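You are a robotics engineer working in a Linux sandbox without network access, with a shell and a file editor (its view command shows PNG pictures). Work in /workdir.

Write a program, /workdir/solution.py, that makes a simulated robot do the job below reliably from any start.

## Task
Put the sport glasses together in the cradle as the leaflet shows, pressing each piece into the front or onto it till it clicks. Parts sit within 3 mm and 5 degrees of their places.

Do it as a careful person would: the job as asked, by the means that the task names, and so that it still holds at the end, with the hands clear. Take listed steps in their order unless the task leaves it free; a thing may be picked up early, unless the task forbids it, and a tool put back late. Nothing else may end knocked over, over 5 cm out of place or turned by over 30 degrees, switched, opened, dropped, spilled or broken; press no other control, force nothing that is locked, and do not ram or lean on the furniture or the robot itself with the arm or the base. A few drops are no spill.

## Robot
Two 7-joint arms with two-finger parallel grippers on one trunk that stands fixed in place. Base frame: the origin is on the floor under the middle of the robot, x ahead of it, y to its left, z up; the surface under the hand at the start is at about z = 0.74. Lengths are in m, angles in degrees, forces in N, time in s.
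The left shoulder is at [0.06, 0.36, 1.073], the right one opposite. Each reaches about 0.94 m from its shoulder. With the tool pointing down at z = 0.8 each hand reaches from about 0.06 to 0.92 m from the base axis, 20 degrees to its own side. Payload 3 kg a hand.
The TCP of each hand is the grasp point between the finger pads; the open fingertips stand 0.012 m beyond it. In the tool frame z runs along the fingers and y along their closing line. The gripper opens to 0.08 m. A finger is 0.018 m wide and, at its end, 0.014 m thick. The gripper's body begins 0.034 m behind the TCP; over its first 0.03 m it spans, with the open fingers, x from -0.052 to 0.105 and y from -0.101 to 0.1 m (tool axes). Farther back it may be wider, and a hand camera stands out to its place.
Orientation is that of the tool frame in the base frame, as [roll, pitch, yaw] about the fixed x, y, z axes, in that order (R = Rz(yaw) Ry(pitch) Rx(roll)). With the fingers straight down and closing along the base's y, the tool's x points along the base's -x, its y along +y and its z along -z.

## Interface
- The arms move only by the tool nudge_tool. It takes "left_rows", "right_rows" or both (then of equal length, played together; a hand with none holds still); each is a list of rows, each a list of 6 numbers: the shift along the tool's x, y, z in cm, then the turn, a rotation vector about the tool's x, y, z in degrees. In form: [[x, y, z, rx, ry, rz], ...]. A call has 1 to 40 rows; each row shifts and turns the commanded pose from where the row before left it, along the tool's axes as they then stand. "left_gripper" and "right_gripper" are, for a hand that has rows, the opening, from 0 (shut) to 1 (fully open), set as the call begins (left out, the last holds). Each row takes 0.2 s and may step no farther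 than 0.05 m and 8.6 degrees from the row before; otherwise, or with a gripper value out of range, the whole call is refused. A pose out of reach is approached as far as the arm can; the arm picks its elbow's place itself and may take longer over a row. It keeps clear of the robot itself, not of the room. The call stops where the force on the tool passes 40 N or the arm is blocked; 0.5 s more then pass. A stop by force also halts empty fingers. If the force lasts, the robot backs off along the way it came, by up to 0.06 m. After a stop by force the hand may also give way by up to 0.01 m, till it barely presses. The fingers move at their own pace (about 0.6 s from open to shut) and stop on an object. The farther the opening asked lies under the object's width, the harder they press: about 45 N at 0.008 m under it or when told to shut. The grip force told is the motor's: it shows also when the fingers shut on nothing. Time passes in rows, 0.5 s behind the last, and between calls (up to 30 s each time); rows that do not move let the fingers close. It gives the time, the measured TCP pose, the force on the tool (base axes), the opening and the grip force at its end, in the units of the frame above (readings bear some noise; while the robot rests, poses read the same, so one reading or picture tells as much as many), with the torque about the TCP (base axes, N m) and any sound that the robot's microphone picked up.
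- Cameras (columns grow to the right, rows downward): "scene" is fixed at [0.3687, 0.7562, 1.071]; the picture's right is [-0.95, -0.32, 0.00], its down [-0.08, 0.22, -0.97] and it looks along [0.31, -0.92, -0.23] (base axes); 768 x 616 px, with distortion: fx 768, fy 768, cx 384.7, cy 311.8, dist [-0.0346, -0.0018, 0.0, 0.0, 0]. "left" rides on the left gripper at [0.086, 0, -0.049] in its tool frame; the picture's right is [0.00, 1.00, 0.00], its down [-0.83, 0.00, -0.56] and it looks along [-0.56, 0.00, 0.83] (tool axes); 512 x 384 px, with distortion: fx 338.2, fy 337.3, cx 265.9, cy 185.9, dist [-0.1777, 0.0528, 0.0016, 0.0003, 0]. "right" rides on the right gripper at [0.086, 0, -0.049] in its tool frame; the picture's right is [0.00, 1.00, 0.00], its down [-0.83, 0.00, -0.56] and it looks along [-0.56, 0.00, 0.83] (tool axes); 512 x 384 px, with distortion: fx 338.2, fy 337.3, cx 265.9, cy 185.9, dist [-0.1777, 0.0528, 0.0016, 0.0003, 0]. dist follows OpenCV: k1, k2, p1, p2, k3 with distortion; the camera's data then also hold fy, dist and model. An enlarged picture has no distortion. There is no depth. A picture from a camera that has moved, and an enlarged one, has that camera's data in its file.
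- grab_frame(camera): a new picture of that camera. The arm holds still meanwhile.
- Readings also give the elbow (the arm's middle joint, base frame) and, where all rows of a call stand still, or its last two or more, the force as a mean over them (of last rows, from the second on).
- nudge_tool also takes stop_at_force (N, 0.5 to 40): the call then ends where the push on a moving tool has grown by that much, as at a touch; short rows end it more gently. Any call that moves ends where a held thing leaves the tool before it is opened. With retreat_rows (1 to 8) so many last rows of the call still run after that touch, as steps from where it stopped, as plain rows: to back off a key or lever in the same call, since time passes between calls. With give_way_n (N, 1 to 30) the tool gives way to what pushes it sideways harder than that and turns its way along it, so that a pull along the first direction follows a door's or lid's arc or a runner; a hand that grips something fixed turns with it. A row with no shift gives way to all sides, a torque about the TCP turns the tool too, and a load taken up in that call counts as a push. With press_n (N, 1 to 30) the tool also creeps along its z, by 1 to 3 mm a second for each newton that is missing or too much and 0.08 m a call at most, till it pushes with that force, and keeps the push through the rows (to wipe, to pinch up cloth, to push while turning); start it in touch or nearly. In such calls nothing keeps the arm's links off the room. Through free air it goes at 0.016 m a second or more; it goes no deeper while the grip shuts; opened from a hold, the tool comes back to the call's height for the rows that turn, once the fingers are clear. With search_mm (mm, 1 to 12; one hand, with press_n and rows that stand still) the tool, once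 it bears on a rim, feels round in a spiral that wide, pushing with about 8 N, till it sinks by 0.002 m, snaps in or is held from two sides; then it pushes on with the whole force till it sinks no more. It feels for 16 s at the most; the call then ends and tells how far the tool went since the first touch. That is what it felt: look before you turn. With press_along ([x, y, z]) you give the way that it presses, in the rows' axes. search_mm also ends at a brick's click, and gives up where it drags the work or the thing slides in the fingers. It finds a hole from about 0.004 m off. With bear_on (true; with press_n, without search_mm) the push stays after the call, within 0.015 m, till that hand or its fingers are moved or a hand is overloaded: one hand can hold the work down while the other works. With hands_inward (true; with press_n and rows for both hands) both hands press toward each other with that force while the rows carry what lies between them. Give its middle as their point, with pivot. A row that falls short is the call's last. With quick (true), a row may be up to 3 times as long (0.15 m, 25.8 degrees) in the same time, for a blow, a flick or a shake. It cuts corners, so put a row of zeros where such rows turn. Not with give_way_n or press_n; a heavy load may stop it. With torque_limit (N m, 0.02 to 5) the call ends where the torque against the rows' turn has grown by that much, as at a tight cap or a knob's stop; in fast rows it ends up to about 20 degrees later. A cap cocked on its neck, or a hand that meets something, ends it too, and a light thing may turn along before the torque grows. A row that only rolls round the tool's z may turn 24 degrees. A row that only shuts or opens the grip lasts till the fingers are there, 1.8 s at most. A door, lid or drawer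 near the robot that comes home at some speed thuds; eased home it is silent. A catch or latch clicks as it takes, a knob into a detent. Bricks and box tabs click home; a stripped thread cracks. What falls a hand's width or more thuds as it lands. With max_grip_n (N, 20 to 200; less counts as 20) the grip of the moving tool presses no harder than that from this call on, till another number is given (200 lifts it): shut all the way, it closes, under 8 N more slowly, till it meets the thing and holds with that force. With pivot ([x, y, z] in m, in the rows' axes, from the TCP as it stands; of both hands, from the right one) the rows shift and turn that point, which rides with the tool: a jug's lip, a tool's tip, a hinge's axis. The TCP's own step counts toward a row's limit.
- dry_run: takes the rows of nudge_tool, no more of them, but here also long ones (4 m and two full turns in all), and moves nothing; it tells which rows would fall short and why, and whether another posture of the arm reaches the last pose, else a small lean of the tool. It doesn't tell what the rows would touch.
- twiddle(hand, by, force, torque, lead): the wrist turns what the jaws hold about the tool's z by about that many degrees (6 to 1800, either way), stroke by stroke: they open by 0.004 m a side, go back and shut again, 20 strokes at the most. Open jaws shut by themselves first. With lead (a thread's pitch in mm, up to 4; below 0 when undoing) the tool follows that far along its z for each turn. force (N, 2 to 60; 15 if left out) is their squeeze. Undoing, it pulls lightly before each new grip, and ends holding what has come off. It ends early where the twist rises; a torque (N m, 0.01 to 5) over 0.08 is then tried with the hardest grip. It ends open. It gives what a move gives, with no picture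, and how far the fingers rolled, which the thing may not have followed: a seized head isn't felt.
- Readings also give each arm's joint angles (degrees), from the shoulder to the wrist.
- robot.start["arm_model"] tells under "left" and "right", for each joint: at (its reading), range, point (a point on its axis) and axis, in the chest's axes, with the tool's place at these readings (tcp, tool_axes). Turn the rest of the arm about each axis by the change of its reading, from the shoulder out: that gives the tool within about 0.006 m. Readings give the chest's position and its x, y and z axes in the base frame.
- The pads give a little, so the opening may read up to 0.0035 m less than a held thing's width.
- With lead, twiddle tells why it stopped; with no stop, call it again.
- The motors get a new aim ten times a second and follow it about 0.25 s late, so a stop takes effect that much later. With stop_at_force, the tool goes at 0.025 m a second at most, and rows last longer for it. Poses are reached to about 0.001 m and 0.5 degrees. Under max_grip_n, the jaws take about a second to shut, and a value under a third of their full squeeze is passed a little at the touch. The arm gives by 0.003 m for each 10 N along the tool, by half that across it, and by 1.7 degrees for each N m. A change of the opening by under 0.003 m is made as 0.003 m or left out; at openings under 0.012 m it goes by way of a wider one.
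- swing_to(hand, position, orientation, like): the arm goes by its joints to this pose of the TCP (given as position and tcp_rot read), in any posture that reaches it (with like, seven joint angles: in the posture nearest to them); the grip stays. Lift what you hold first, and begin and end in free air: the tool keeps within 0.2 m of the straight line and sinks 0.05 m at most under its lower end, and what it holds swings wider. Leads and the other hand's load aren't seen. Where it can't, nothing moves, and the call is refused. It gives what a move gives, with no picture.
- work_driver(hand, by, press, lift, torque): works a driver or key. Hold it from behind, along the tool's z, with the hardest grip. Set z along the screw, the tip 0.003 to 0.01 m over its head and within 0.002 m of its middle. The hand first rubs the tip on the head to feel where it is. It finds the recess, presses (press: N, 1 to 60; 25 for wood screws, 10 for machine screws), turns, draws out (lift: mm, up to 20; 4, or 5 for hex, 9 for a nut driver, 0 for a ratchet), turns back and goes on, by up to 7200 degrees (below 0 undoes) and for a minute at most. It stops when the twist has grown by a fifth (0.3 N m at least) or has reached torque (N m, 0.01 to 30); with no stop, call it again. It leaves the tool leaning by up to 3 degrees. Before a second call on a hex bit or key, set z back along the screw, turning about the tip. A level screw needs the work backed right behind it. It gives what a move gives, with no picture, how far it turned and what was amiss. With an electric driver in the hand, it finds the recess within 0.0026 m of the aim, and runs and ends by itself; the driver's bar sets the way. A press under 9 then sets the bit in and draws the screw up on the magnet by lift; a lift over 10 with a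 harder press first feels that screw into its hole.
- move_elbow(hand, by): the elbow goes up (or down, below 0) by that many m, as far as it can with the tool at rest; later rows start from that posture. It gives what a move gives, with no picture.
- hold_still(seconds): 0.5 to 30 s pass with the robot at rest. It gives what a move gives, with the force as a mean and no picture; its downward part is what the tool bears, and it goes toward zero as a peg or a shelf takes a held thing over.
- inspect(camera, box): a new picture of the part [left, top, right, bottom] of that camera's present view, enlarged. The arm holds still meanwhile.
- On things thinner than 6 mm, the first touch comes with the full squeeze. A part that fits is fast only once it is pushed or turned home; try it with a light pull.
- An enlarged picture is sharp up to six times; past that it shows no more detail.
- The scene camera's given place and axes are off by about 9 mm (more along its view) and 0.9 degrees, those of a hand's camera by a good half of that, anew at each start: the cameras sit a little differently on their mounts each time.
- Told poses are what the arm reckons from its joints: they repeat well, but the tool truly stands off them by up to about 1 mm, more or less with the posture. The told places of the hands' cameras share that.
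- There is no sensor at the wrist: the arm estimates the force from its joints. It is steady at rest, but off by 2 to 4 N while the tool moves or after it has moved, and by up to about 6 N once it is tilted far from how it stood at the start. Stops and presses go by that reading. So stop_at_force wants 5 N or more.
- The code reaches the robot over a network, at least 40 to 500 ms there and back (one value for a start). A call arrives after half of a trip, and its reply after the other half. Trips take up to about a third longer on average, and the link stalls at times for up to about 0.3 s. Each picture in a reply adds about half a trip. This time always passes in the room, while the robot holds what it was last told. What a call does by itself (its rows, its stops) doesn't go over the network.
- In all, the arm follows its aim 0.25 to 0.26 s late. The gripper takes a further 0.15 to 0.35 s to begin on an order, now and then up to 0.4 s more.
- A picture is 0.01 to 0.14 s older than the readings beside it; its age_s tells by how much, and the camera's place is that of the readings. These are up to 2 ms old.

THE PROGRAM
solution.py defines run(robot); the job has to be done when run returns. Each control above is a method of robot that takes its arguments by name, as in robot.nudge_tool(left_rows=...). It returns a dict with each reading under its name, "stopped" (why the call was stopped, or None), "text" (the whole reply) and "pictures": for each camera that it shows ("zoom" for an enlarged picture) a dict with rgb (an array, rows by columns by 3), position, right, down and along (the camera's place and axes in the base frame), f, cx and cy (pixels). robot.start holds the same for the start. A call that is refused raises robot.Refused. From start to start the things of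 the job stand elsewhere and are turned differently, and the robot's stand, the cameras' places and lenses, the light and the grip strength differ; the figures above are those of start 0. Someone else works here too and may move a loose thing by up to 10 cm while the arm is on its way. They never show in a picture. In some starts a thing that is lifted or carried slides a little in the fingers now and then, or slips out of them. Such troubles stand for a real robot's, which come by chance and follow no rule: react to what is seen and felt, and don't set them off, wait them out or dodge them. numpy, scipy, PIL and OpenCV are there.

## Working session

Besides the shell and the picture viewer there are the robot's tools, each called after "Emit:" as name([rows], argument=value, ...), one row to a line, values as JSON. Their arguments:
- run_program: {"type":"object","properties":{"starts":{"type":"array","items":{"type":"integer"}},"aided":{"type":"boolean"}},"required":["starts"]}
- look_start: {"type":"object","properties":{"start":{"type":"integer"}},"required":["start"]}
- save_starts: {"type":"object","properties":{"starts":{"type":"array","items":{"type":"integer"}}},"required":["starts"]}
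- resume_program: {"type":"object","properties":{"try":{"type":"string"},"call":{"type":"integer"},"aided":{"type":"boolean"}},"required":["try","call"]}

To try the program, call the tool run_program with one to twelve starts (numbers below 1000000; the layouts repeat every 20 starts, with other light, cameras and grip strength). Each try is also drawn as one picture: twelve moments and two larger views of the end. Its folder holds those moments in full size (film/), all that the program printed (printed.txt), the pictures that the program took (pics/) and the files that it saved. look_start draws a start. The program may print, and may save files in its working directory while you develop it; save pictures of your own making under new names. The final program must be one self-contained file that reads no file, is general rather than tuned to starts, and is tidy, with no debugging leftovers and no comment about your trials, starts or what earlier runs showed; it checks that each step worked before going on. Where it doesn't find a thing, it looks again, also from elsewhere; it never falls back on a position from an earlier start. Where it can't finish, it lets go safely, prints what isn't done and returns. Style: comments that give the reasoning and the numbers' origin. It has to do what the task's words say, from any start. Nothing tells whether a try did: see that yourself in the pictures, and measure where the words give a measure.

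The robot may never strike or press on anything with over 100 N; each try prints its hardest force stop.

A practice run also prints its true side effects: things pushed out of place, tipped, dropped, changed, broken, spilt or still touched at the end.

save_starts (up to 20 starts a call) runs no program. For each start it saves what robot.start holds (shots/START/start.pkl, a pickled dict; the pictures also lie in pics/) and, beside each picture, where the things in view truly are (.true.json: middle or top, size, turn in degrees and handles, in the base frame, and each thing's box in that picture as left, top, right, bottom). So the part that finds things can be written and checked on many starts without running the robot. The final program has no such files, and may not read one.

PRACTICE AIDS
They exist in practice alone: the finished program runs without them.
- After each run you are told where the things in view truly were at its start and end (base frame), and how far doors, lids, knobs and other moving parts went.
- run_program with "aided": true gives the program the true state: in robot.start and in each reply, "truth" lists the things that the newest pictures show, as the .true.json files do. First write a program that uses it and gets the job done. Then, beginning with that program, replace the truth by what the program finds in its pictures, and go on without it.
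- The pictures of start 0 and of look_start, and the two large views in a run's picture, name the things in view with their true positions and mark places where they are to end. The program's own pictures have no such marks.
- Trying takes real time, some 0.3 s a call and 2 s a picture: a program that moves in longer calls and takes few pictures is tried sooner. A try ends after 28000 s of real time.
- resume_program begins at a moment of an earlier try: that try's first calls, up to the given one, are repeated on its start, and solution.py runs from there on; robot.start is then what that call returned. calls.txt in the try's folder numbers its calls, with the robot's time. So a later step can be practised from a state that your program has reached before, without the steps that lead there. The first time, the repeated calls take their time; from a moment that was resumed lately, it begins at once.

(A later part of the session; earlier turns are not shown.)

```bash
cd /workdir/dev && cat job.py dbg.py lg.sh show.py simplan.py off.py
```

```text
# ---------------------------------------------------------------- the job

class Job(Bench):

    def pick(self, piece, plan):
        """Look at the piece from right over the grip, take it and lift it."""
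        arm, planned = plan.arm, piece.lies @ plan.grip
        piece.failed.append(planned)
        self.go(arm, raised(planned, HOVER), plan.opening)
        if not self.check(piece):
            raise Trouble("the %s is not where it was" % piece.name)
        T = piece.lies @ plan.grip
        if gap(planned, T)[0] > 2.5 or gap(planned, T)[1] > 4:
            piece.failed.pop()
            return False
        # Come down along the pads. Fingertips that are to skim the ground feel for it.
        up = unit((0, 0, 1) - T[:3, 1] * T[2, 1])
        skims = clearance(T @ np.array(fingers(plan.opening)), GROUND)[0]
        beyond = 5.0 * (skims < 1.5)
        aim = arm.creep(T, [shift(*up * height) @ T for height in (24, 12, 4)])
        short = arm.touch(shift(*up * -beyond) @ aim) - beyond
        piece.sure = False
        if short > 3:
            raise Trouble("the fingers met something over the %s" % piece.name)
        if beyond:
            T = raised(T, short + skims)
            arm.move(raised(arm.aim, 0.4))
        x, _, z = (inv(arm.pose()) @ T)[:3, 3]
        arm.jaws(0, max_grip_n=piece.squeeze)
        # The pads give by up to 3.5 mm, as stated.
        if not max(plan.width - 3.6, 0.8) < arm.width() < plan.width + 1.5:
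            arm.jaws(plan.opening)
            raise Trouble("the jaws missed the %s" % piece.name)
        self.held, self.hold = piece, shift(x, 0, z) @ inv(plan.grip)
        self.overview = []
        arm.move(raised(arm.aim, 20), step=7)
        arm.move(raised(arm.aim, HOVER - 20), step=15)
        if arm.width() < 0.8:
            raise Trouble("the %s slipped out" % piece.name)
        piece.failed.pop()
        return True

    def check_hold(self):
        """See how the piece sits in the jaws. It can have slid or turned only along the pads."""
        arm, piece = self.arm, self.held
        view = arm.picture(apply(arm.pose() @ self.hold, piece.corners), 5)
        for other in self.known():
            for solid in other.solids if other.colour is piece.colour and other is not self.cradle else ():
                view.hide(apply(other.pose(), solid))
        found = [fit([view], piece.outlines, view.tool @ self.hold, spread, reach, view.tool)
                 for spread, reach in (((1, 0.5, 0.5, 1, 1, 2), 1.5), ((4, 0.5, 4, 1, 6, 2), 3), ((4, 0.5, 4, 1, 10, 2), 8))]
        T, share, _ = found[np.argmax([f[1] for f in found] + np.array([0.1, 0.03, 0]))]
        if share > 0.4:
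            self.hold = inv(view.tool) @ T

    def release(self, piece):
        arm = self.arm
        piece.lies, self.held = arm.pose() @ self.hold, None
        arm.jaws(arm.width() + 6.5)
        arm.move(raised(arm.aim, 25), step=9)
        arm.move(raised(arm.aim, HOVER - 25))

    def put_down(self, piece, goal):
        T = goal @ inv(self.hold)
        self.go(self.arm, raised(T, HOVER))
        self.arm.touch(raised(self.arm.creep(T, [raised(T, 24), raised(T, 8)]), -10))
        self.release(piece)
        piece.lies = goal

    def feel_in(self, piece, T):
        """Lower the held piece, and where it stands on the rim, try all round. Tells whether it went in."""
        arm = self.arm
        foot = apply(self.hold, piece.foot)
        aim = arm.creep(T, [raised(T, piece.travel + height) for height in (16, 9, 5.5, 3)], foot)
        # The mouths are chamfered by about 0.8 mm, so tries may lie twice that apart.
        for offset in [*AROUND * 1.5, *AROUND[1:] @ turn(z=30)[:3, :3] * 2.7]:
            if offset.any():
                arm.move(raised(arm.aim, 2))
                aim = arm.creep(shift(*offset) @ T, [raised(shift(*offset) @ T, piece.travel + 3)], foot)
            height = arm.touch(raised(aim, -5), 6) - 5
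            if piece.let_go > 0 or height < piece.travel - 3:
                return height < piece.travel + 2.5
        return False

    def press_home(self, piece):
        """Press on a piece that stands in its seat with the shut fingers."""
        arm, top = self.arm, apply(piece.home(), piece.top)
        room = self.room(piece)
        poses = [pose_of(top, attitude(yaw, tilt)) @ shift(-FINGER if tilt else 0, 0, -TIP)
                 for yaw in range(0, 360, 30) for tilt in (0, -15)]
        poses = [T for T in poses if clearance(arm.boxes(raised(T, 1.5), 0), room)[0] > 0]
        for T in sorted(poses, key=lambda T: arm.strain(T) + 30 * T[2, 2]):
            if self.route(arm, raised(T, HOVER), 0):
                self.go(arm, raised(T, HOVER), 0)
                clicks = arm.clicks
                for force in (27, 34):
                    aim = arm.creep(T, [raised(T, piece.travel + 6)])
                    arm.touch(raised(aim, -25), force)
                    if arm.clicks > clicks:
                        break
                arm.move(raised(T, HOVER), step=15)
                return

    def insert(self, piece, plan):
        arm, front = self.arm, self.pieces[0]
        base = self.cradle if piece is front else front
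        twin = turn(z=180 * (gap(piece.home(), plan.goal)[1] > 90))
        self.go(arm, raised(piece.home() @ twin @ inv(self.hold), HOVER))
        self.check_hold()
        if piece.mate is base and not self.check(base):
            raise Trouble("the %s is not where it was" % base.name)
        clicks = arm.clicks
        if not self.feel_in(piece, piece.home() @ twin @ inv(self.hold)):
            raise Trouble("the %s did not go in" % piece.name)
        if piece is not front and piece.let_go < 0:
            arm.touch(raised(arm.aim, -piece.travel - 18), 27)
        self.release(piece)
        if piece is front:
            piece.lies = piece.home()
            if not self.check(piece, self.look(piece, piece.lies[:3, 3])) or gap(piece.lies, piece.home())[0] > 3:
                raise Trouble("the front does not lie in the cradle")
            return
        if arm.clicks == clicks:
            self.press_home(piece)
        if arm.clicks == clicks:
            raise Trouble("the %s did not click" % piece.name)
        piece.fast = piece.sure = True

    def recover(self):
        """After any trouble: note whether the hand is empty, and get it clear."""
        arm, piece = self.arm, self.held
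        arm.play([arm.aim] * 3)
        if piece and arm.width() < 0.8:
            below = apply(arm.pose() @ self.hold, piece.middle)[:2]
            piece.lies, self.held = resting(piece, below, turn(y=90) if piece.wobble else turn()), None
        arm.play(arm.line(arm.aim, raised(arm.aim, 30), 10))

    def fit_in(self, piece):
        misses = 0
        for _ in range(16):
            try:
                if not self.held:
                    misses = 0
                    for thing in (self.cradle, self.pieces[0], piece):
                        if not thing.sure:
                            self.find(thing)
                    plan, to_seat = plan_step(self, piece)
                    if not self.pick(piece, plan):
                        continue
                if misses >= 2:
                    self.put_down(piece, piece.lies)
                elif to_seat:
                    return self.insert(piece, plan)
                else:
                    self.put_down(piece, plan.goal)
            except Trouble as trouble:
                print("Trying again:", trouble)
                misses += 1
                self.recover()
        raise Lost("the %s could not be fitted" % piece.name)

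    def assemble(self):
        self.set_up()
        # All loose pieces are found first, for each is in the way of the others.
        for piece in self.pieces:
            if not piece.sure:
                self.find(piece)
        for piece in self.pieces:
            self.fit_in(piece)
        self.go(self.arm, self.parking(self.arm))


def run(robot):
    Job(robot).assemble()


# ======================= development only
import pickle, sys, time, base64, zlib
_LOG=open('log.txt','w'); _N=[0]; _CALL=[0]; _T0=time.time(); _TRUTH=[None]
np.set_printoptions(precision=2,suppress=True,linewidth=200)
def log(*a):
    print(*a,file=_LOG,flush=True)
def six(T): return np.r_[T[:3,3],rotvec(T)].round(2)
def tool6(T): return np.r_[T[:3,3],angles_of(T)].round(2)
class Spy:
    def __init__(s,r): s._r=r; s.start=r.start; s.Refused=r.Refused; _TRUTH[0]=r.start.get('truth')
    def __getattr__(s,n):
        f=getattr(s._r,n)
        def g(**k):
            _CALL[0]+=1
            r=f(**k)
            if r.get('truth'): _TRUTH[0]=r['truth']
            return r
        return g
_pic=Arm.picture
def _picture(self,*a,**k):
    v=_pic(self,*a,**k); n='p%04d'%_CALL[0]; v.name=n
    cv2.imwrite(n+'.png',v.rgb[:,:,::-1].astype(np.uint8))
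    pickle.dump(dict(tool=v.tool,mount=self.mount,kit=self.kit,f=v.focus,c=v.centre,dist=v.dist,hidden=np.packbits(v.hidden),side=self.side,white=self.white,width=self.width(),truth=_TRUTH[0]),open(n+'.pkl','wb'))
    log('   pic',n,self.side,sys._getframe(1).f_code.co_name)
    return v
Arm.picture=_picture
_play=Arm.play
def _play2(self,poses,opening=None,**k):
    r=_play(self,poses,opening,**k)
    extra={a:str(b)[:110] for a,b in r.items() if not a.startswith(('left','right','chest','stopped in')) and a not in('text','pictures','truth','time_s') and b is not None}
    log('   #%d t=%.0f'%(_CALL[0],r['time_s']),self.side[0],sys._getframe(1).f_code.co_name,len(poses),'to',tool6(poses[-1]),'err',(self.pose()[:3,3]-poses[-1][:3,3]).round(1),'F',self.force().round(1),'w %.1f'%self.width(),r[self.side+'_finger_force'],k or '',str(extra)[:260] if extra else '')
    return r
Arm.play=_play2
_fit=fit
def fit(views,outlines,T,*a,**k):
    r=_fit(views,outlines,T,*a,**k)
    f=sys._getframe(1)
    while f.f_code.co_name[0]=='<': f=f.f_back
    if f.f_code.co_name not in('measure','hole_down'): log('   fit',f.f_code.co_name,[getattr(v,'name','') for v in views],six(T),'by',np.r_[r[0][:3,3]-T[:3,3],rotvec(r[0]@inv(T))].round(2),'share %.2f'%r[1])
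    _FITS.append(([getattr(v,'name','') for v in views],f.f_code.co_name,getattr(f.f_locals.get('piece'),'no',None),r[0],r[1]))
    return r
_FITS=[]; _JOB=[None]
def tru(piece):
    J=_JOB[0]; c=apply(J.arm.pose()@J.hold if J.held is piece else piece.pose(),piece.middle) if piece.lies is not None else np.zeros(3)
    C=[(apply(inv(J.arm.kit),np.array(t['centre'])*1000),t) for t in _TRUTH[0] or [] if piece.name in t['name']]
    if not C: return ''
    p,t=min(C,key=lambda x:np.linalg.norm(x[0]-c))
    return 'TRUE-est %s tilt %s yaw %.0f'%((p-c).round(1),t['tilt'],t['yaw']-heading(J.arm.kit[:3,0]))
def _wrap(cls,name):
    f=getattr(cls,name)
    def g(self,*a,**k):
        piece=a[0] if a and isinstance(a[0],Piece) else self.held
        log('>',name,piece.name if piece else '','#%d'%_CALL[0])
        try: r=f(self,*a,**k)
        except Exception as e: log('<!',name,repr(e)[:200]); raise
        log('<',name,r,six(piece.lies) if piece and piece.lies is not None else '',tru(piece) if piece and name in('measure','check','check_hold') else '')
        pickle.dump(_FITS,open('fits.pkl','wb'))
        return r
    setattr(cls,name,g)
for _n in 'measure check check_hold pick put_down feel_in press_home insert recover survey fit_in'.split(): _wrap(Job,_n)
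_plan=plan_step
def plan_step(J,p):
    st=dict(arms=[{k:v for k,v in a.__dict__.items() if k not in('robot','readings')} for a in J.arms],arm=J.arms.index(J.arm),leaflet=J.leaflet,
        pieces=[{k:getattr(q,k) for k in('lies','sure','fast','failed')} for q in (J.cradle,*J.pieces)],no=p.no)
    pickle.dump(st,open('state%04d.pkl'%_CALL[0],'wb')); c=_CALL[0]; t=time.time()
    pl,fin=_plan(J,p)
    log('PLAN #%d'%c,p.name,pl.arm.side[0],tool6(p.lies@pl.grip).round(),'->',tool6(pl.goal@pl.grip).round(),'G',pl.grip[:3,3].round(1),'w %.1f %.1f'%(pl.width,pl.opening),fin,'dry %d %.1fs'%(_CALL[0]-c,time.time()-t))
    return pl,fin
_init=Job.__init__
def _init2(self,robot):
    _init(self,robot); _JOB[0]=self
    for i,p in enumerate(self.pieces): p.no=i
    self.cradle.no=-1
Job.__init__=_init2
_run=run
def run(robot):
    robot=Spy(robot)
    if robot.start['time_s']>1:
        path=open('/workdir/dev/resume.txt').read().strip(); st=pickle.load(open(path,'rb')); _CALL[0]=int(path[-8:-4])
        robot.start=dict(robot.start,pictures={a['side']:a['lens'] for a in st['arms']})
        J=Job(robot)
        for a,d in zip(J.arms,st['arms']): a.__dict__.update(d)
        for a,d in zip((J.cradle,*J.pieces),st['pieces']): a.__dict__.update(d)
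        J.arm=J.arms[st['arm']]; J.leaflet=st['leaflet']
        if 'resumed' in globals(): return resumed(J,st['no'])
        for p in J.pieces[st['no']:]: J.fit_in(p)
        return J.go(J.arm,J.parking(J.arm))
    try: _run(robot)
    finally: print('calls',_CALL[0],'real %.0f'%(time.time()-_T0),''.join(p.name[0] if p.fast else '-' for p in _JOB[0].pieces[1:]))
#!/bin/bash
# lg.sh rundir from to : compact log between call numbers
awk -v a=$2 -v b=$3 '{ if (match($0,/#[0-9]+/)) n=substr($0,RSTART+1,RLENGTH-1)+0; if (n>=a && n<=b) print }' /workdir/runs/$1/log.txt | sed -E "s/ +/ /g; s/\[ /[/g; s/ \]/]/g; s/'stopped': .stopped in row [0-9]+ \([a-z]+ hand\): the force on the tool changed by as much[^']*'?/STOP/; s/\{'stop_at_force': ([0-9.]+)\}/f\1/; s/ t=[0-9]+//; s/(fit [a-z_]+) \[.(p[0-9]+).\] \[[^]]*\]/\1 \2/; s/\. / /g; s/-0 /0 /g" | cut -c1-${4:-170}
# show.py run scale cols n... : pictures with the best fitted model
from off import *
r='/workdir/runs/'+sys.argv[1]; F=pickle.load(open(r+'/fits.pkl','rb')); cr,P=the_kit(); P=P+[cr]; ims=[]
for n in map(int,sys.argv[4:]):
    v=load(r,n); C=[f for f in F if v.name==f[0][-1] and f[2] is not None]
    if C: f=max(C,key=lambda f:f[4]); ims.append(draw(v,P[f[2]].outlines,f[3],sc=float(sys.argv[2])))
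    else: ims.append(draw(v,sc=float(sys.argv[2])))
mont(ims,int(sys.argv[3]))
from off import *
import time
from t import truth
def kitpose(s):
    T={}
    for t in truth(s%20): T.setdefault(t['name'],[]).append(t)
    f=np.array(T['frame front'][0]['centre'][:2])*1000; d=np.array(T['left sport temple'][0]['centre'][:2])*1000-f
    return shift(*f,749)@turn(z=heading(d)+np.degrees(np.arctan2(6.5,395)))@shift(172.5,-99.5)
class Fake:
    Refused=KeyError
    def __init__(s,n): s.start=pickle.load(open(f'/workdir/shots/{n}/start.pkl','rb'))
    def dry_run(s,**k): return {}
def make(s,flip=0):
    J=Job(Fake(s)); K=kitpose(s); J.leaflet=shift(0,200,TABLE)
    for a in J.arms: a.kit=K; a.aim=J.parking(a)
    for t in truth(s):
        for p in J.pieces:
            if p.name==t['name'] and p.lies is None:
                c=apply(inv(K),np.array(t['centre'])*1000); yaw=t['yaw']-heading(K[:3,0])+180*flip
                F=turn(x=t['tilt']) if t['tilt'] in(0,180) else turn(x=90) if p.name[0]=='b' else turn(y=90)
                p.lies=pose_of(c,turn(z=yaw)@F); p.sure=True; break
    return J
if __name__=='__main__':
  V=sys.argv[1]=='v'
  for s in map(int,sys.argv[2:]):
    J=make(s); o='%d'%s; t0=time.time()
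    for p in J.pieces:
        o+=' '+p.name[0]+':'
        if p.lies is None: o+='?'; p.lies=p.home(); p.fast=True; continue
        for k in range(5):
            t=time.time()
            try: pl,fin=plan_step(J,p)
            except Trouble as e: o+='!!%s'%p.lies[:3,3].round(); break
            J.arm=pl.arm; o+=pl.arm.side[0].upper()
            if V: print(p.name[:5],pl.arm.side[0],tool6(p.lies@pl.grip).round(),'->',tool6(pl.goal@pl.grip).round(),'G',pl.grip[:3,3].round(1),'w',pl.width,pl.opening,fin,'%.1fs'%(time.time()-t))
            p.lies=resting(p,pl.goal[:2,3],levelled(pl.goal))
            if fin: break
        p.lies=p.home(); p.fast=p is not J.pieces[0]
    print(o,'%.0fs'%(time.time()-t0),flush=True)
import sys,glob,pickle,os
from scipy.optimize import least_squares
def _load(mods):
    for m in mods:
        f='/workdir/dev/%s.py'%m
        if os.path.exists(f): exec(compile(open(f).read(),f,'exec'),globals())
_load(open('/workdir/dev/mods').read().split())
np.set_printoptions(precision=2,suppress=True,linewidth=200)
def six(T): return np.r_[T[:3,3],rotvec(T)].round(2)
def tool6(T): return np.r_[T[:3,3],angles_of(T)].round(2)
def rundir(r): return glob.glob('/workdir/runs/%03d_*'%r)[0] if isinstance(r,int) else r
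_W={}
def load(run,n,wb=True):
    b=rundir(run)+'/p%04d'%n; d=pickle.load(open(b+'.pkl','rb'))
    rgb=cv2.imread(b+'.png')[:,:,::-1]
    v=View(dict(rgb=rgb,f=d['f'][0],fy=d['f'][1],cx=d['c'][0],cy=d['c'][1],dist=d['dist']),d['tool'],d['mount'])
    if 'white' not in d and wb and pics(rundir(run),'calibrate'):
        if run not in _W: _W[run]=whites(rundir(run))
        w=np.median(_W[run][d['side']],0); v.rgb=(v.rgb/w*w.mean()).astype(np.float32)
    v.hidden=np.unpackbits(d['hidden']).reshape(rgb.shape[:2]); v.d=d; v.name='p%04d'%n
    return v
def draw(v,outlines=(),T=None,sc=1.5,edges=True,col=(0,255,0)):
    im=np.clip(v.rgb,0,255); im[v.hidden>0]=im[v.hidden>0]*0.7+[40,0,40]
    im=cv2.resize(im.astype(np.uint8),None,fx=sc,fy=sc,interpolation=cv2.INTER_CUBIC)
    for o in outlines:
        p,n,f,ok=o.edges(v,T,3); q=v.project(apply(T,p))
        for a,b,k in zip(q,f,ok):
            good=k and np.linalg.norm(a-b)<1.5
            cv2.circle(im,tuple(int(round(x)) for x in (a+.5)*sc-.5),1,col if good else (255,0,255),-1)
    im=np.ascontiguousarray(im[::-1,::-1]); cv2.putText(im,v.name,(4,16),0,0.5,(255,255,0),1)
    return im
def mont(ims,cols=3,out='m'):
    h=max(i.shape[0] for i in ims);w=max(i.shape[1] for i in ims)
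    W=np.zeros((h*((len(ims)+cols-1)//cols),w*min(cols,len(ims)),3),np.uint8)
    for k,i in enumerate(ims): W[k//cols*h:k//cols*h+i.shape[0],k%cols*w:k%cols*w+i.shape[1]]=i
    cv2.imwrite('/workdir/v/%s.png'%out,W[:,:,::-1])
def plane(v,T,x0,x1,y0,y1,res,grid=5,gain=1):
    """view redrawn on the xy plane of T with a mm grid"""
    x=np.arange(x0,x1,1/res);y=np.arange(y1,y0,-1/res)
    P=apply(T,np.stack([*np.meshgrid(x,y),np.zeros((len(y),len(x)))],-1))
    im=np.clip(sample(v.rgb,v.project(P))*gain,0,255).astype(np.uint8).copy()
    for g in np.arange(np.ceil(x0/grid)*grid,x1,grid):
        c=int(round((g-x0)*res)); im[::4,min(c,len(x)-1)]=(0,255,255); cv2.putText(im,'%g'%g,(c+1,10),0,0.35,(255,255,255),1)
    for g in np.arange(np.floor(y1/grid)*grid,y0,-grid):
        c=int(round((y1-g)*res)); im[min(c,len(y)-1),::4]=(0,255,255); cv2.putText(im,'%g'%g,(1,c-1),0,0.35,(255,255,255),1)
    return im
def shape_fit(groups,make,p0,sp,reach=(12,8,5,3,3),pose_sp=(3,3,.01,.01,.01,2),view_sp=0.1):
    """groups: [(views,T)], make(p)->outlines. fits shape params p + pose per group (+small per-view shift)"""
    p0=np.array(p0,float); sp=np.ones(len(p0))*sp; n=len(p0); nv=sum(len(g[0]) for g in groups)
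    S=np.r_[sp,np.concatenate([g[2] if len(g)>2 else pose_sp for g in groups]),np.ones(3*nv)*view_sp]; x=np.zeros(len(S))
    def un(x):
        y=x*S; out=[];k=n+6*len(groups)
        for i,g in enumerate(groups):
            for v in g[0]: out.append((v,shift(*y[k:k+3])@g[1]@small(y[n+6*i:n+6*i+6]))); k+=3
        return p0+y[:n],out
    def sd(poly,q):
        a=poly;b=np.roll(poly,-1,0);d=b-a;L=np.linalg.norm(d,axis=1);m=L>1e-4;a,d,L=a[m],d[m],L[m]
        nn=np.c_[d[:,1],-d[:,0]]/L[:,None]; nn*=np.sign(((a-poly.mean(0))*nn).sum(1))[:,None]
        return ((q[:,None]-a)*nn).sum(-1).max(1)
    for r in reach:
        p,VT=un(x); O=make(p); obs=[]
        for v,T in VT:
            obs.append([(lambda e:e[2][e[3]])(o.edges(v,T,r)) for o in O])
        def res(x):
            p,VT=un(x); O=make(p); R=[]
            for (v,T),ob in zip(VT,obs):
                for o,q in zip(O,ob):
                    if len(q): R.append(np.min([sd(v.project(apply(T,silhouette(v,T,s))),q) for s in o.solids],0))
            R=np.concatenate(R); w=r/5
            return np.r_[np.sign(R)*np.sqrt(np.log1p((R/w)**2))*0.3,x]
        s=least_squares(res,x,diff_step=None,max_nfev=8,jac='2-point'); x=s.x
    p,VT=un(x); y=x*S
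    return p,[g[1]@small(y[n+6*i:n+6*i+6]) for i,g in enumerate(groups)],VT
def pics(r,word): return [int(l.split()[1][1:]) for l in open(r+'/log.txt') if l.startswith('   pic') and word in l]
def whites(r):
    W={}
    for n in pics(r,'calibrate'):
        v=load(r,n,False); P=np.array([[(x,y,13) for x in range(-60,61,10)] for y in (-5,5,15,25)],float)
        W.setdefault(v.d['side'],[]).append(np.median(sample(v.rgb,v.project(P)).reshape(-1,3),0))
    return W
```

```bash
cd /workdir/dev && grep -E "PLAN|<!|< check_hold|< feel_in|snap" ../runs/015_start13/log.txt | cut -c1-190; echo; ./lg.sh 015_start2 704 900 200 | grep -v "pic p" | head -150
```

```text
PLAN #120 front r [-102.  101.   32.    0.  -15.    0.] -> [ 71.   4.  33.   0. -15.   0.] G [70.6  1.4 20. ] w 8.9 20.9 True dry 1 2.6s
< check_hold None [-171.61  100.22   12.      0.      0.      0.14] TRUE-est [-0.1  0.2 -0.3] tilt 0 yaw -0
< feel_in True [-171.61  100.22   12.      0.      0.      0.14] 
PLAN #151 lens r [-242.  -16.   28.   90.  -10.    0.] -> [-52.  -0.  32.  90. -10.   0.] G [-14.5   0.   12.5] w 41.0 53.0 True dry 1 1.1s
< check_hold None [-228.59  -14.92   15.      0.      0.      0.28] TRUE-est [ 1.7 -0.2 -0.5] tilt 0 yaw -0
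< feel_in True [-228.59  -14.92   15.      0.      0.      0.28] 
   #185 t=250 r touch 43 to [-37.1   -0.79   4.43  29.91   0.12   0.12] err [-0.4  1.2 26.3] F [-2.  -0.3  2.6] w 0.0 24.9 {'stop_at_force': 27} {'stopped': 'stopped in row 27 (right hand): 
PLAN #186 lens r [-128.  -16.   28.   90.   10.    0.] -> [52. -0. 32. 90. 10.  0.] G [14.5  0.  12.5] w 41.0 53.0 True dry 1 1.4s
< check_hold None [-142.76  -15.23   15.      0.      0.      0.17] TRUE-est [ 0.8 -0.2 -0.4] tilt 1 yaw 1
< feel_in True [-142.76  -15.23   15.      0.      0.      0.17] 
   #220 t=294 r touch 43 to [37.42 -0.44  4.69 29.91  0.12  0.04] err [ 0.2  1.1 25.9] F [ 0.2 -1.3  3.1] w 0.0 23.3 {'stop_at_force': 27} {'stopped': 'stopped in row 25 (right hand): the fo
PLAN #221 nose pad r [-218. -204.   12.  151.    1.   21.] -> [  40. -160.   15.    0.  -30.    0.] G [11.6 -5.  -0. ] w 11.0 16.0 False dry 1 3.0s
PLAN #257 nose pad r [  33. -155.   15.   90.   50.    0.] -> [  47. -162.   16.   45.  -27.    0.] G [-11.5   0.    6.7] w 15.0 27.0 False dry 1 3.0s
PLAN #293 nose pad r [  43. -158.   16.   46.   10.    0.] -> [-10.  -2.  32.  89.  10.   0.] G [ 1.2 -0.  10.4] w 15.0 27.0 True dry 1 2.2s
< check_hold None [  41.63 -156.74    5.45    0.      0.    -44.18] TRUE-est [-0.2 -0.7  0.1] tilt 0 yaw -0
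< feel_in True [  41.63 -156.74    5.45    0.      0.    -44.18] 
   #335 t=454 r touch 31 to [-8.81 -2.62 11.5  89.15  9.98 -0.09] err [-0.5  0.4 22.7] F [-0.4 -1.   2. ] w 14.5 32.1 {'stop_at_force': 27} {'stopped': 'stopped in row 18 (right hand): the f
PLAN #339 nose pad r [-129.  -76.   13.   36.   -0.    0.] -> [  40. -155.   13.   90.   -0.    0.] G [-9.  0.  0.] w 11.0 23.0 False dry 1 6.8s
PLAN #373 nose pad r [  39. -148.   15.    1.   50.   -0.] -> [  47. -162.   16.   45.  -27.    0.] G [11.5  0.   6.7] w 15.0 27.0 False dry 1 3.3s
PLAN #409 nose pad r [  40. -156.   16.   46.  -10.    0.] -> [ 10.  -2.  32.  89. -10.   0.] G [ 1.2  0.  10.4] w 15.0 27.0 True dry 1 1.9s
< check_hold None [  40.9  -156.65    5.45    0.      0.    135.98] TRUE-est [ 0.6 -0.1  0.3] tilt 1 yaw -0
< feel_in True [  40.9  -156.65    5.45    0.      0.    135.98] 
   #442 t=599 r touch 31 to [ 10.27  -0.28  12.53  90.01 -10.2    0.1 ] err [-0.2 -0.5 22.5] F [-1.4 -0.1 -0.6] w 14.5 32.0 {'stop_at_force': 27} {'stopped': 'stopped in row 16 (right hand):
PLAN #446 brow pad r [ 258. -216.    4.    8.   -0.    0.] -> [  40. -155.   13.   45.   -0.    0.] G [0.  8.5 0. ] w 44.0 56.0 False dry 1 2.6s
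PLAN #482 brow pad r [  35. -150.   15.   45.   50.    0.] -> [  47. -162.   16.   45.  -27.    0.] G [ 0.  11.1  7. ] w 44.0 56.0 False dry 1 3.8s
PLAN #518 brow pad r [  42. -156.   14.  135.   -0.    0.] -> [-33.  26.  31.  90.   0.   0.] G [0. 0. 9.] w 8.0 20.0 True dry 1 2.3s
< check_hold None [  41.73 -156.19    5.4    -0.     -0.   -134.51] TRUE-est [ 2.5 -0.   1.6] tilt 0 yaw 1
< feel_in False [  41.73 -156.19    5.4    -0.     -0.   -134.51] 
<! insert Trouble('the brow pad did not go in')
< check_hold None [  41.73 -156.19    5.4    -0.     -0.   -134.51] TRUE-est [2.1 0.1 2. ] tilt 2 yaw 2
< feel_in False [  41.73 -156.19    5.4    -0.     -0.   -134.51] 
<! insert Trouble('the brow pad did not go in')
PLAN #647 brow pad r [  44. -154.   14.  135.    0.   -0.] -> [-33.  27.  31.  90.   0.   0.] G [0. 0. 9.] w 8.0 20.0 True dry 1 2.4s
< check_hold None [  43.85 -154.24    5.4    -0.     -0.     45.31] TRUE-est [ 2.9 -0.1  1.4] tilt 0 yaw 1
< feel_in False [  43.85 -154.24    5.4    -0.     -0.     45.31] 
<! insert Trouble('the brow pad did not go in')
< check_hold None [  43.85 -154.24    5.4    -0.     -0.     45.31] TRUE-est [ 2.6 -0.2  1.5] tilt 2 yaw -0
< feel_in False [  43.85 -154.24    5.4    -0.     -0.     45.31] 
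<! insert Trouble('the brow pad did not go in')
PLAN #776 brow pad r [  46. -153.   14.  135.    0.    0.] -> [-34.  28.  31.  90.   0.   0.] G [0. 0. 9.] w 8.0 20.0 True dry 1 1.9s
< check_hold None [  45.43 -152.38    5.4     0.      0.     45.2 ] TRUE-est [2.9 0.1 1.5] tilt 0 yaw -0
< feel_in False [  45.43 -152.38    5.4     0.      0.     45.2 ] 
<! insert Trouble('the brow pad did not go in')
< check_hold None [  45.43 -152.38    5.4     0.      0.     45.2 ] TRUE-est [ 1.4 -0.1  0.7] tilt 2 yaw -0
< feel_in True [  45.43 -152.38    5.4     0.      0.     45.2 ] 
   #859 t=1189 r touch 31 to [-33.99  27.98  10.29  89.42   1.17  -0.25] err [-0.3  0.5 22.6] F [-0.1 -0.4  4.3] w 7.2 31.6 {'stop_at_force': 27} {'stopped': 'stopped in row 19 (right hand):
<! fit_in Lost('the brow pad could not be fitted')

 #704 l move 1 to [9.94 -2.59 78.46 -89.84 10.08 0.13] err [0.2 0.2 0.1] F [0.3 0 -0.6] w 21.7 0.1 
< insert None [11.39 -1.68 24.22 0.42 -0.25 -0.05] 
< fit_in None [11.39 -1.68 24.22 0.42 -0.25 -0.05] 
> fit_in brow pad #704
PLAN #704 brow pad l [153 -174 15 -85 -20 0.] -> [-80 -165 15 -180 57 0.] G [0 11.2 5.7] w 44.0 56.0 False dry 22 15.3s
> pick brow pad #726
 #728 l move 1 to [10.04 -2.48 78.51 -89.84 10.08 0.13] err [0.2 0.1 0.1] F [0 -0.5 -1.3] w 21.7 0.1 
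 #729 l go 3 to [10.11 -2.44 78.56 -89.84 10.08 0.13] err [0.1 0.1 0.1] F [0.2 -0.6 -1.2] w 55.6 0.1 
 #730 l move 7 to [153.08 -174.12 60.23 -84.82 -20 0.] err [0.4 -0.2 0.] F [-2.2 -0.3 1.3] w 55.6 0.0 
> check brow pad #730
 fit check p0731 by [-0.37 0.14 0 0 0 -0.] share 0.96
 fit check p0731 by [-0.37 0.14 0 0 0 -0.01] share 0.96
 fit check p0731 by [-0.37 0.14 0 0 0 -0.01] share 0.96
< check True [158.37 -173.46 4 71.65 -65.45 -65.45] TRUE-est [-0.3 -0.3 -0.9] tilt 90 yaw 275
 #732 l move 4 to [152.71 -173.97 39.23 -84.82 -20 0.] err [0.4 0.7 1.] F [1.2 -1.3 2.2] w 55.6 0.1 
 #733 l move 4 to [152.34 -174.57 26.42 -84.96 -19.74 0.21] err [-0.4 0.5 0.2] F [1 -1.3 0.9] w 55.6 0.1 
 #734 l move 4 to [152.99 -174.39 19.06 -84.95 -19.78 0.21] err [-0.1 0.3 0.1] F [2.3 -0.6 2.9] w 55.6 0.0 
 #735 l touch 12 to [152.8 -174.14 10.16 -84.95 -19.81 0.21] err [-0.1 -0.2 4.3] F [0.2 -1.1 2.8] w 55.6 0.0 f5.0 {STOP}
 #736 l move 1 to [152.88 -174.24 14.85 -84.95 -19.81 0.21] err [-0.1 0 -0.4] F [-0.1 -1.3 2.8] w 55.6 0.1 
 #737 l jaws 4 to [152.78 -174.24 14.45 -84.89 -19.92 0.12] err [0.1 -0.1 0.1] F [0.2 -1.2 2.8] w 41.6 26.7 {'max_grip_n': 200} 
 #738 l jaws 1 to [152.78 -174.24 14.45 -84.89 -19.92 0.12] err [0 -0.1 0.1] F [0.1 -1.2 2.6] w 41.6 26.9 
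 #739 l move 3 to [152.78 -174.24 34.45 -84.89 -19.92 0.12] err [-0.1 0.2 0.5] F [0.9 -1.5 0.1] w 41.6 27.1 
 #740 l move 2 to [152.74 -174.14 59.7 -84.94 -19.87 0.12] err [-0.1 0.4 -0.] F [1 -0.2 1.1] w 41.6 26.9 
< pick True [158.37 -173.46 4 71.65 -65.45 -65.45] 
> put_down brow pad #740
 #742 l move 21 to [-80 -163.93 59.31 -180 57 0.] err [0 0.2 0.2] F [2.9 0.6 0.3] w 41.6 26.6 
 #743 l move 4 to [-80 -163.93 38.31 -180 57 0.] err [0.3 0.1 -0.1] F [2.5 1.1 0.5] w 41.6 27.2 
 #744 l move 3 to [-80.22 -163.99 22.35 -179.83 57.02 0.07] err [0.2 0.2 -0.5] F [3.8 0.2 1.6] w 41.6 26.4 
 #745 l touch 22 to [-80.25 -164.1 4.71 -179.91 57.01 0.04] err [0.2 -1.1 9.4] F [1.3 0.4 0.8] w 41.6 27.3 f5.0 {STOP}
 #746 l jaws 4 to [-80.21 -164.02 14.05 -179.91 57.01 0.04] err [0.1 -0.2 0.] F [1.2 -1.1 0.5] w 47.6 0.0 
 #747 l jaws 1 to [-80.21 -164.02 14.05 -179.91 57.01 0.04] err [0.1 -0.2 0.] F [0.7 -1.1 0.2] w 47.6 0.0 
 #748 l move 3 to [-80.21 -164.02 39.05 -179.91 57.01 0.04] err [-0.4 -0.6 0.3] F [4.2 -0.4 0.2] w 47.6 0.1 
 #749 l move 1 to [-80.66 -164.66 59.36 179.77 56.87 -0.03] err [0.5 0.6 -1.] F [0.5 -0.5 -0.3] w 47.6 0.1 
< put_down None [-80 -155 6.46 0 20.38 178.84] 
> measure brow pad #749
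 #752 l move 25 to [-82.34 -147.98 83.15 -30 0 0.] err [0.1 -0.3 0.4] F [0.8 0.2 -0.5] w 47.6 0.1 
 #756 l move 15 to [-93.71 -140.69 80.91 -120 -18 0.] err [0 0.2 0.3] F [0.1 0.5 1.7] w 47.6 0.2 
 #760 l move 25 to [-66.29 -169.31 80.91 60 -18 0.] err [-0.2 -0.3 0.2] F [0.3 0 2.1] w 47.6 0.1 
< measure True [-80.13 -155.89 4.66 0 0 179.95] TRUE-est [-0.4 -0.3 -0.2] tilt 0 yaw 180
PLAN #761 brow pad l [-80 -156 14 -90 0 0.] -> [-33 27 31 -90 0 0.] G [0 0 9.] w 8.0 20.0 True dry 1 1.9s
> pick brow pad #762
 #764 l move 1 to [-66.34 -169.38 80.96 60.02 -18.01 0.01] err [0 -0.2 0.2] F [0.4 -0.1 2.] w 47.6 0.1 
 #765 l go 3 to [-66.33 -169.43 81 60.05 -18.02 -0.01] err [0 -0.2 0.1] F [0.5 -0.1 1.9] w 19.6 0.1 
 #766 l move 22 to [-80.13 -155.89 59.4 -90.05 0 0.] err [-0.2 0.2 -0.6] F [0.8 -0.9 0.5] w 19.6 0.0 
> check brow pad #766
 fit check p0767 by [-0.02 0.21 0 0 0 -0.17] share 0.98
 fit check p0767 by [-0.02 0.21 0 0 0 -0.17] share 0.98
 fit check p0767 by [-0.02 0.21 0 0 0 -0.17] share 0.98
< check True [-80.16 -155.68 5.4 0 0 179.78] TRUE-est [-0.4 -0.5 -0.9] tilt 0 yaw 180
 #768 l move 4 to [-80.16 -155.68 38.4 -90.22 0 0.] err [-0.4 -0.3 -0.6] F [1 -1.5 0.7] w 19.6 0.0 
 #769 l move 3 to [-79.79 -155.44 26.92 -90.26 -0.22 0.06] err [1.1 -0.2 -0.1] F [0.1 -2.4 0.2] w 19.6 0.0 
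 #770 l move 4 to [-81.03 -155.47 18.45 -90.24 -0.2 0.07] err [-0.4 0.3 -0.2] F [1 -0.6 4.] w 19.6 0.0 
 #771 l touch 6 to [-79.88 -155.89 14.55 -90.23 -0.19 0.08] err [-0.4 -0.2 0.9] F [-0.7 -2.1 1.] w 19.6 0.0 f5.0 
 #772 l jaws 4 to [-79.88 -155.89 14.55 -90.23 -0.19 0.08] err [-0.2 -0.2 0.4] F [-0.7 -0.8 1.3] w 7.0 27.2 {'max_grip_n': 200} 
 #773 l jaws 1 to [-79.88 -155.89 14.55 -90.23 -0.19 0.08] err [-0.2 -0.2 0.4] F [-0.6 -0.5 1.4] w 7.0 26.9 
 #774 l move 3 to [-79.88 -155.89 34.55 -90.23 -0.19 0.08] err [-0.7 -0.6 0.2] F [-0.1 -2.6 1.8] w 7.0 26.7 
 #775 l move 2 to [-80.03 -156.01 59.59 -90.19 -0.17 0.09] err [0.3 -0.2 0.2] F [1.4 -0.8 -0.2] w 7.0 27.3 
< pick True [-80.16 -155.68 5.4 0 0 179.78] 
> insert brow pad #775
 #777 l move 7 to [-33.26 27.04 79.01 -89.9 0 0.] err [-0.6 -0.3 -0.2] F [1 -2.7 -0.7] w 7.0 27.2 
> check_hold brow pad #777
 fit check_hold p0778 by [0.09 -0.05 0 -0.12 -0.02 0.61] share 0.26
 fit check_hold p0778 by [3.14 0.14 -0.69 0.07 -2 0.16] share 1.00
 fit check_hold p0778 by [3.19 0.14 -0.76 0.07 -2.14 0.16] share 1.00
< check_hold None [-80.16 -155.68 5.4 0 0 179.78] TRUE-est [-2.8 -0.3 2.2] tilt 1 yaw 180
> check front #778
 fit check p0779 by [-0.74 -0.79 0 0 0 -0.4] share 0.89
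 fit check p0779 by [-0.73 -0.79 0 0 0 -0.39] share 0.89
 fit check p0779 by [-0.77 -0.77 0 0 0 -0.37] share 0.89
< check True [0.17 3.01 14 0 0 -0.29] TRUE-est [0.5 -0.7 -1.] tilt 0 yaw -0
> feel_in brow pad #779
 #780 l move 4 to [-36.6 26.36 56.81 -90.44 2 0.08] err [-0.6 0 -0.] F [-0.8 0.6 0.8] w 7.0 27.1 
 #781 l move 4 to [-36.09 26.35 49.81 -90.65 2.02 0.28] err [-0.5 0 0.5] F [0.6 -1 1.1] w 7.0 27.8 
 #782 l move 4 to [-36.2 26.46 45.91 -90.65 1.99 0.29] err [-0.5 0 0.8] F [-0.5 -1.4 1.7] w 7.0 26.7 
 #783 l move 3 to [-36.26 26.4 43.17 -90.65 1.97 0.3] err [-0.2 0.1 0.1] F [1.6 -0.8 2.7] w 7.0 26.9 
 #784 l touch 17 to [-36.46 26.3 29.7 -90.65 1.95 0.3] err [0 0.5 9.6] F [0.2 -0.5 2.9] w 7.0 27.1 f6 {STOP}
 #785 l move 1 to [-36.35 26.39 41.31 -90.65 1.95 0.3] err [-0.3 0.4 0.2] F [1.1 -0.4 0.2] w 7.0 26.2 
 #786 l move 3 to [-35.1 26.36 43.81 -90.44 2 0.08] err [0.3 0.1 0.3] F [-0.5 -1.3 -0.1] w 7.0 27.2 
 #787 l touch 18 to [-35.19 26.31 29.66 -90.32 1.76 0.2] err [-0.3 0 9.7] F [-0.9 0.4 1.8] w 7.0 27.3 f6 {STOP}
 #788 l move 1 to [-35.04 26.37 41.4 -90.55 2.24 -0.05] err [-0.1 0.2 0.1] F [-1.7 -1.2 -0.2] w 7.0 26.8 
 #789 l move 3 to [-35.85 27.66 43.81 -90.44 2 0.08] err [-0.6 -0.2 -0.3] F [0.1 -2 -1.2] w 7.0 26.9 
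 #790 l touch 18 to [-35.53 27.78 29.96 -90.48 1.96 0.05] err [-0.1 -0.3 9.4] F [-0.8 -0.8 1.7] w 7.0 27.0 f6 {STOP}
 #791 l move 1 to [-35.96 27.62 41.39 -90.4 2.04 0.1] err [0.3 0.1 0.1] F [1.5 -2.8 0.4] w 7.0 26.7 
 #792 l move 3 to [-37.35 27.66 43.81 -90.44 2 0.08] err [-0.1 -0.3 0.2] F [0.7 -1.1 0.2] w 7.0 27.4 
 #793 l touch 18 to [-37.28 27.84 29.71 -90.48 1.96 0.05] err [-0.2 -0.9 9.6] F [0.9 -1.8 2.3] w 7.0 27.0 f6 {STOP}
 #794 l move 1 to [-37.36 27.6 41.32 -90.4 2.04 0.1] err [-0.2 -0.4 0.3] F [0.9 -1.8 -0.1] w 7.0 27.1 
 #795 l move 3 to [-38.1 26.36 43.81 -90.44 2 0.08] err [-0.4 -0.2 -0.1] F [0.9 -0.6 1.5] w 7.0 26.7 
 #796 l touch 18 to [-37.87 26.45 29.86 -90.48 1.96 0.1] err [0.3 0.1 9.5] F [0 0.4 1.2] w 7.0 26.4 f6 {STOP}
 #797 l move 1 to [-38.18 26.33 41.39 -90.4 2.04 0.05] err [0.6 0.5 0.3] F [1.7 -0.2 -0.7] w 7.0 26.8 
 #798 l move 3 to [-37.35 25.06 43.81 -90.44 2 0.08] err [0.2 0 -0.1] F [0.6 -0.2 -0.4] w 7.0 26.9 
 #799 l touch 18 to [-37.42 25.08 29.86 -90.23 1.96 0.05] err [0.2 -0.1 9.5] F [-1.1 -2.2 0.1] w 7.0 26.7 f6 {STOP}
 #800 l move 1 to [-37.32 25.06 41.41 -90.65 2.04 0.1] err [-0.3 -0.3 0.5] F [1.2 -0.2 0.3] w 7.0 26.4 
 #801 l move 3 to [-35.85 25.06 43.81 -90.44 2 0.08] err [0.3 0.1 -0.] F [0 -0.4 0.4] w 7.0 26.7 
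 #802 l touch 18 to [-35.97 25.03 29.81 -90.48 2.01 0.1] err [0.1 -0.3 9.4] F [-1.1 -0.7 1.1] w 7.0 27.1 f6 {STOP}
 #803 l move 1 to [-35.8 25.07 41.2 -90.4 1.99 0.05] err [0 -0.2 0.3] F [0.3 -1.3 -1.] w 7.0 27.3 
 #804 l move 3 to [-34.26 25.01 43.81 -90.44 2 0.08] err [-0.6 0 -0.] F [1.8 -2 0.6] w 7.0 27.1 
 #805 l touch 18 to [-33.95 25.02 29.81 -90.23 2.01 0.05] err [0.1 0 9.4] F [-0.2 -1.7 0.7] w 7.0 27.3 f6 {STOP}
 #806 l move 1 to [-34.36 25.01 41.18 -90.65 1.99 0.1] err [0.5 0 0.6] F [-0.4 -1.6 1.6] w 7.0 26.9 
 #807 l move 3 to [-34.26 27.71 43.81 -90.44 2 0.08] err [-0.3 -1 -1.] F [1.1 -0.1 1.1] w 7.0 27.0 
 #808 l touch 17 to [-34.1 28.2 30.32 -90.23 2.01 0.05] err [-0.2 -0.3 9.] F [0.5 -0.3 0.2] w 7.0 26.9 f6 {STOP}
 #809 l move 1 to [-34.32 27.53 41.27 -90.65 1.99 0.1] err [-0.1 0.3 0.1] F [0.4 -0.2 2.5] w 7.0 27.0 
 #810 l move 4 to [-36.6 29.06 43.81 -90.44 2 0.08] err [-0.6 0.2 -0.4] F [0.4 -2.2 -0.5] w 7.0 26.7 
 #811 l touch 18 to [-36.3 28.96 30.01 -90.53 1.96 0.05] err [-0.8 0.6 9.5] F [1.2 -0.2 1.1] w 7.0 27.0 f6 {STOP}
 #812 l move 1 to [-36.71 29.1 41.53 -90.35 2.04 0.1] err [0.1 0.3 0.2] F [0.9 -0.7 0.8] w 7.0 27.2 
 #813 l move 4 to [-38.93 27.71 43.81 -90.44 2 0.08] err [-0.2 0.3 -0.] F [0.4 -0.7 0.7] w 7.0 26.8 
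 #814 l touch 18 to [-38.82 27.56 29.81 -90.53 1.96 0.05] err [-0.7 0.7 9.7] F [1.2 -0.3 1.5] w 7.0 27.1 f6 {STOP}
 #815 l move 1 to [-38.97 27.78 41.53 -90.35 2.04 0.1] err [0 -0.5 0.1] F [0.1 0.2 1.7] w 7.0 27.0 
 #816 l move 3 to [-38.93 25.01 43.81 -90.44 2 0.08] err [0.4 0.3 -0.2] F [1 -0.9 0.9] w 7.0 26.8 
 #817 l touch 18 to [-39.13 24.88 29.91 -90.28 1.96 0.05] err [0.4 0.8 9.7] F [0.4 -0.3 0.3] w 7.0 26.6 f6 {STOP}
 #818 l move 1 to [-38.85 25.07 41.62 -90.6 2.04 0.1] err [0.2 0.6 0.1] F [-0.3 -0.6 1.1] w 7.0 26.7 
 #819 l move 3 to [-36.6 23.66 43.81 -90.44 2 0.08] err [-0.7 -0.2 -0.7] F [1.2 -1.5 -0.6] w 7.0 26.7 
 #820 l touch 17 to [-36.23 23.74 30.16 -90.53 1.96 0.05] err [-0.2 -0.6 8.9] F [1.7 -1 1.9] w 7.0 27.1 f6 {STOP}
< feel_in False [-80.16 -155.68 5.4 0 0 179.78] 
<! insert Trouble('the brow pad did not go in')
> recover brow pad #820
 #821 l recover 3 to [-36.72 23.64 39.1 -90.35 2.04 0.1] err [0.2 -0.5 0.] F [1.9 -1 1.9] w 7.0 27.1 
 #822 l recover 4 to [-36.72 23.64 69.1 -90.35 2.04 0.1] err [0.1 -0.6 -0.2] F [-0.2 0.3 -2.4] w 7.0 26.7 
< recover None [-80.16 -155.68 5.4 0 0 179.78] 
> insert brow pad #822
 #824 l move 3 to [-36.6 26.36 79.81 -90.44 2 0.08] err [-0.2 0.5 0.2] F [-0.8 -0.3 0.6] w 7.0 27.1 
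> check_hold brow pad #824
 fit check_hold p0825 by [-0.03 0.04 -0.02 0.03 -0.02 0.16] share 0.98
 fit check_hold p0825 by [0.06 0.04 -0.08 0.01 -0.07 0.13] share 0.98
 fit check_hold p0825 by [0.44 0.05 -0.36 0.04 -0.31 0.04] share 1.00
< check_hold None [-80.16 -155.68 5.4 0 0 179.78] TRUE-est [-2.4 -0.8 2.2] tilt 2 yaw 180
> check front #825
 fit check p0826 by [0.57 1.29 0 0 0 -0.18] share 0.87
 fit check p0826 by [0.57 1.29 0 0 0 -0.18] share 0.87
 fit check p0826 by [0.57 1.3 0 0 0 -0.18] share 0.87
< check True [0.74 4.3 14 0 0 -0.46] TRUE-est [-0.2 -1 -1.] tilt 0 yaw -0
> feel_in brow pad #826
 #827 l move 4 to [-35.92 27.74 56.83 -90.78 2.02 0.11] err [-0.1 -0.8 -0.] F [1.6 -1 1.1] w 7.0 27.2 
 #828 l move 4 to [-35.92 28.16 49.84 -90.79 2.25 0.15] err [-0.5 -0.3 0.2] F [2.2 -1 1.6] w 7.0 27.3 
 #829 l move 4 to [-35.59 27.96 46.22 -90.78 2.19 0.15] err [0.4 0.2 0.2] F [-1.8 0.6 0.8] w 7.0 26.8 
 #830 l move 3 to [-36.25 27.57 43.69 -90.77 2.16 0.14] err [0.5 -0.1 0.] F [-1.5 -2.2 1.7] w 7.0 26.5 
 #831 l touch 18 to [-36.32 27.86 29.82 -90.77 2.14 0.14] err [0.5 -0.5 9.6] F [1.2 -1.9 1.6] w 7.0 26.5 f6 {STOP}
 #832 l move 1 to [-36.2 27.64 41.41 -90.77 2.14 0.14] err [0.4 -0.2 -0.] F [1.3 -1.5 0.9] w 7.0 27.4 
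 #833 l move 3 to [-34.42 27.74 43.83 -90.78 2.02 0.11] err [-0.3 -0.2 -0.3] F [1 0.8 0.1] w 7.0 26.8 
 #834 l touch 18 to [-34.24 27.85 29.99 -90.79 2 0.1] err [-0.5 -0.3 9.4] F [1.8 1.7 0.4] w 7.0 27.4 f6 {STOP}
 #835 l move 1 to [-34.48 27.7 41.41 -90.77 2.05 0.12] err [-0.1 0 0.1] F [2 -1.3 0.3] w 7.0 27.0 
 #836 l move 3 to [-35.17 29.04 43.83 -90.78 2.02 0.11] err [-0.4 0.5 -0.1] F [0.8 -0.1 1.3] w 7.0 27.0 
 #837 l touch 18 to [-34.95 28.79 29.89 -90.79 2 0.1] err [-0.1 0.3 9.8] F [0.8 -0.5 1.5] w 7.0 27.1 f6 {STOP}
 #838 l move 1 to [-35.26 29.15 41.69 -90.77 2.05 0.12] err [0.2 -0.2 -0.7] F [0.5 -1.8 0.7] w 7.0 27.1 
 #839 l move 3 to [-36.67 29.04 43.83 -90.78 2.02 0.11] err [-0.5 -0.5 -0.] F [1.8 0.4 0.7] w 7.0 26.8 
 #840 l touch 18 to [-36.4 29.29 29.84 -90.79 2 0.1] err [-0.1 -0.4 9.7] F [-0.8 -1 1.8] w 7.0 26.6 f6 {STOP}
 #841 l move 1 to [-36.77 28.95 41.5 -90.77 2.05 0.12] err [0.5 0 0.3] F [-0.5 -0.1 0.9] w 7.0 27.0 
 #842 l move 3 to [-37.42 27.74 43.83 -90.78 2.02 0.11] err [0.3 -0.2 -0.] F [0 0 0.9] w 7.0 27.1 
 #843 l touch 18 to [-37.58 27.83 29.84 -90.79 2 0.1] err [0 -0.2 9.7] F [0.5 -0.6 2.1] w 7.0 26.8 f6 {STOP}
 #844 l move 1 to [-37.36 27.71 41.5 -90.77 2.05 0.12] err [-0.4 0 0.1] F [0.6 -1.1 1.4] w 7.0 27.0 
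 #845 l move 3 to [-36.67 26.44 43.83 -90.78 2.02 0.11] err [0.3 0.4 -0.1] F [0 -2.1 1.] w 7.0 27.7 
```

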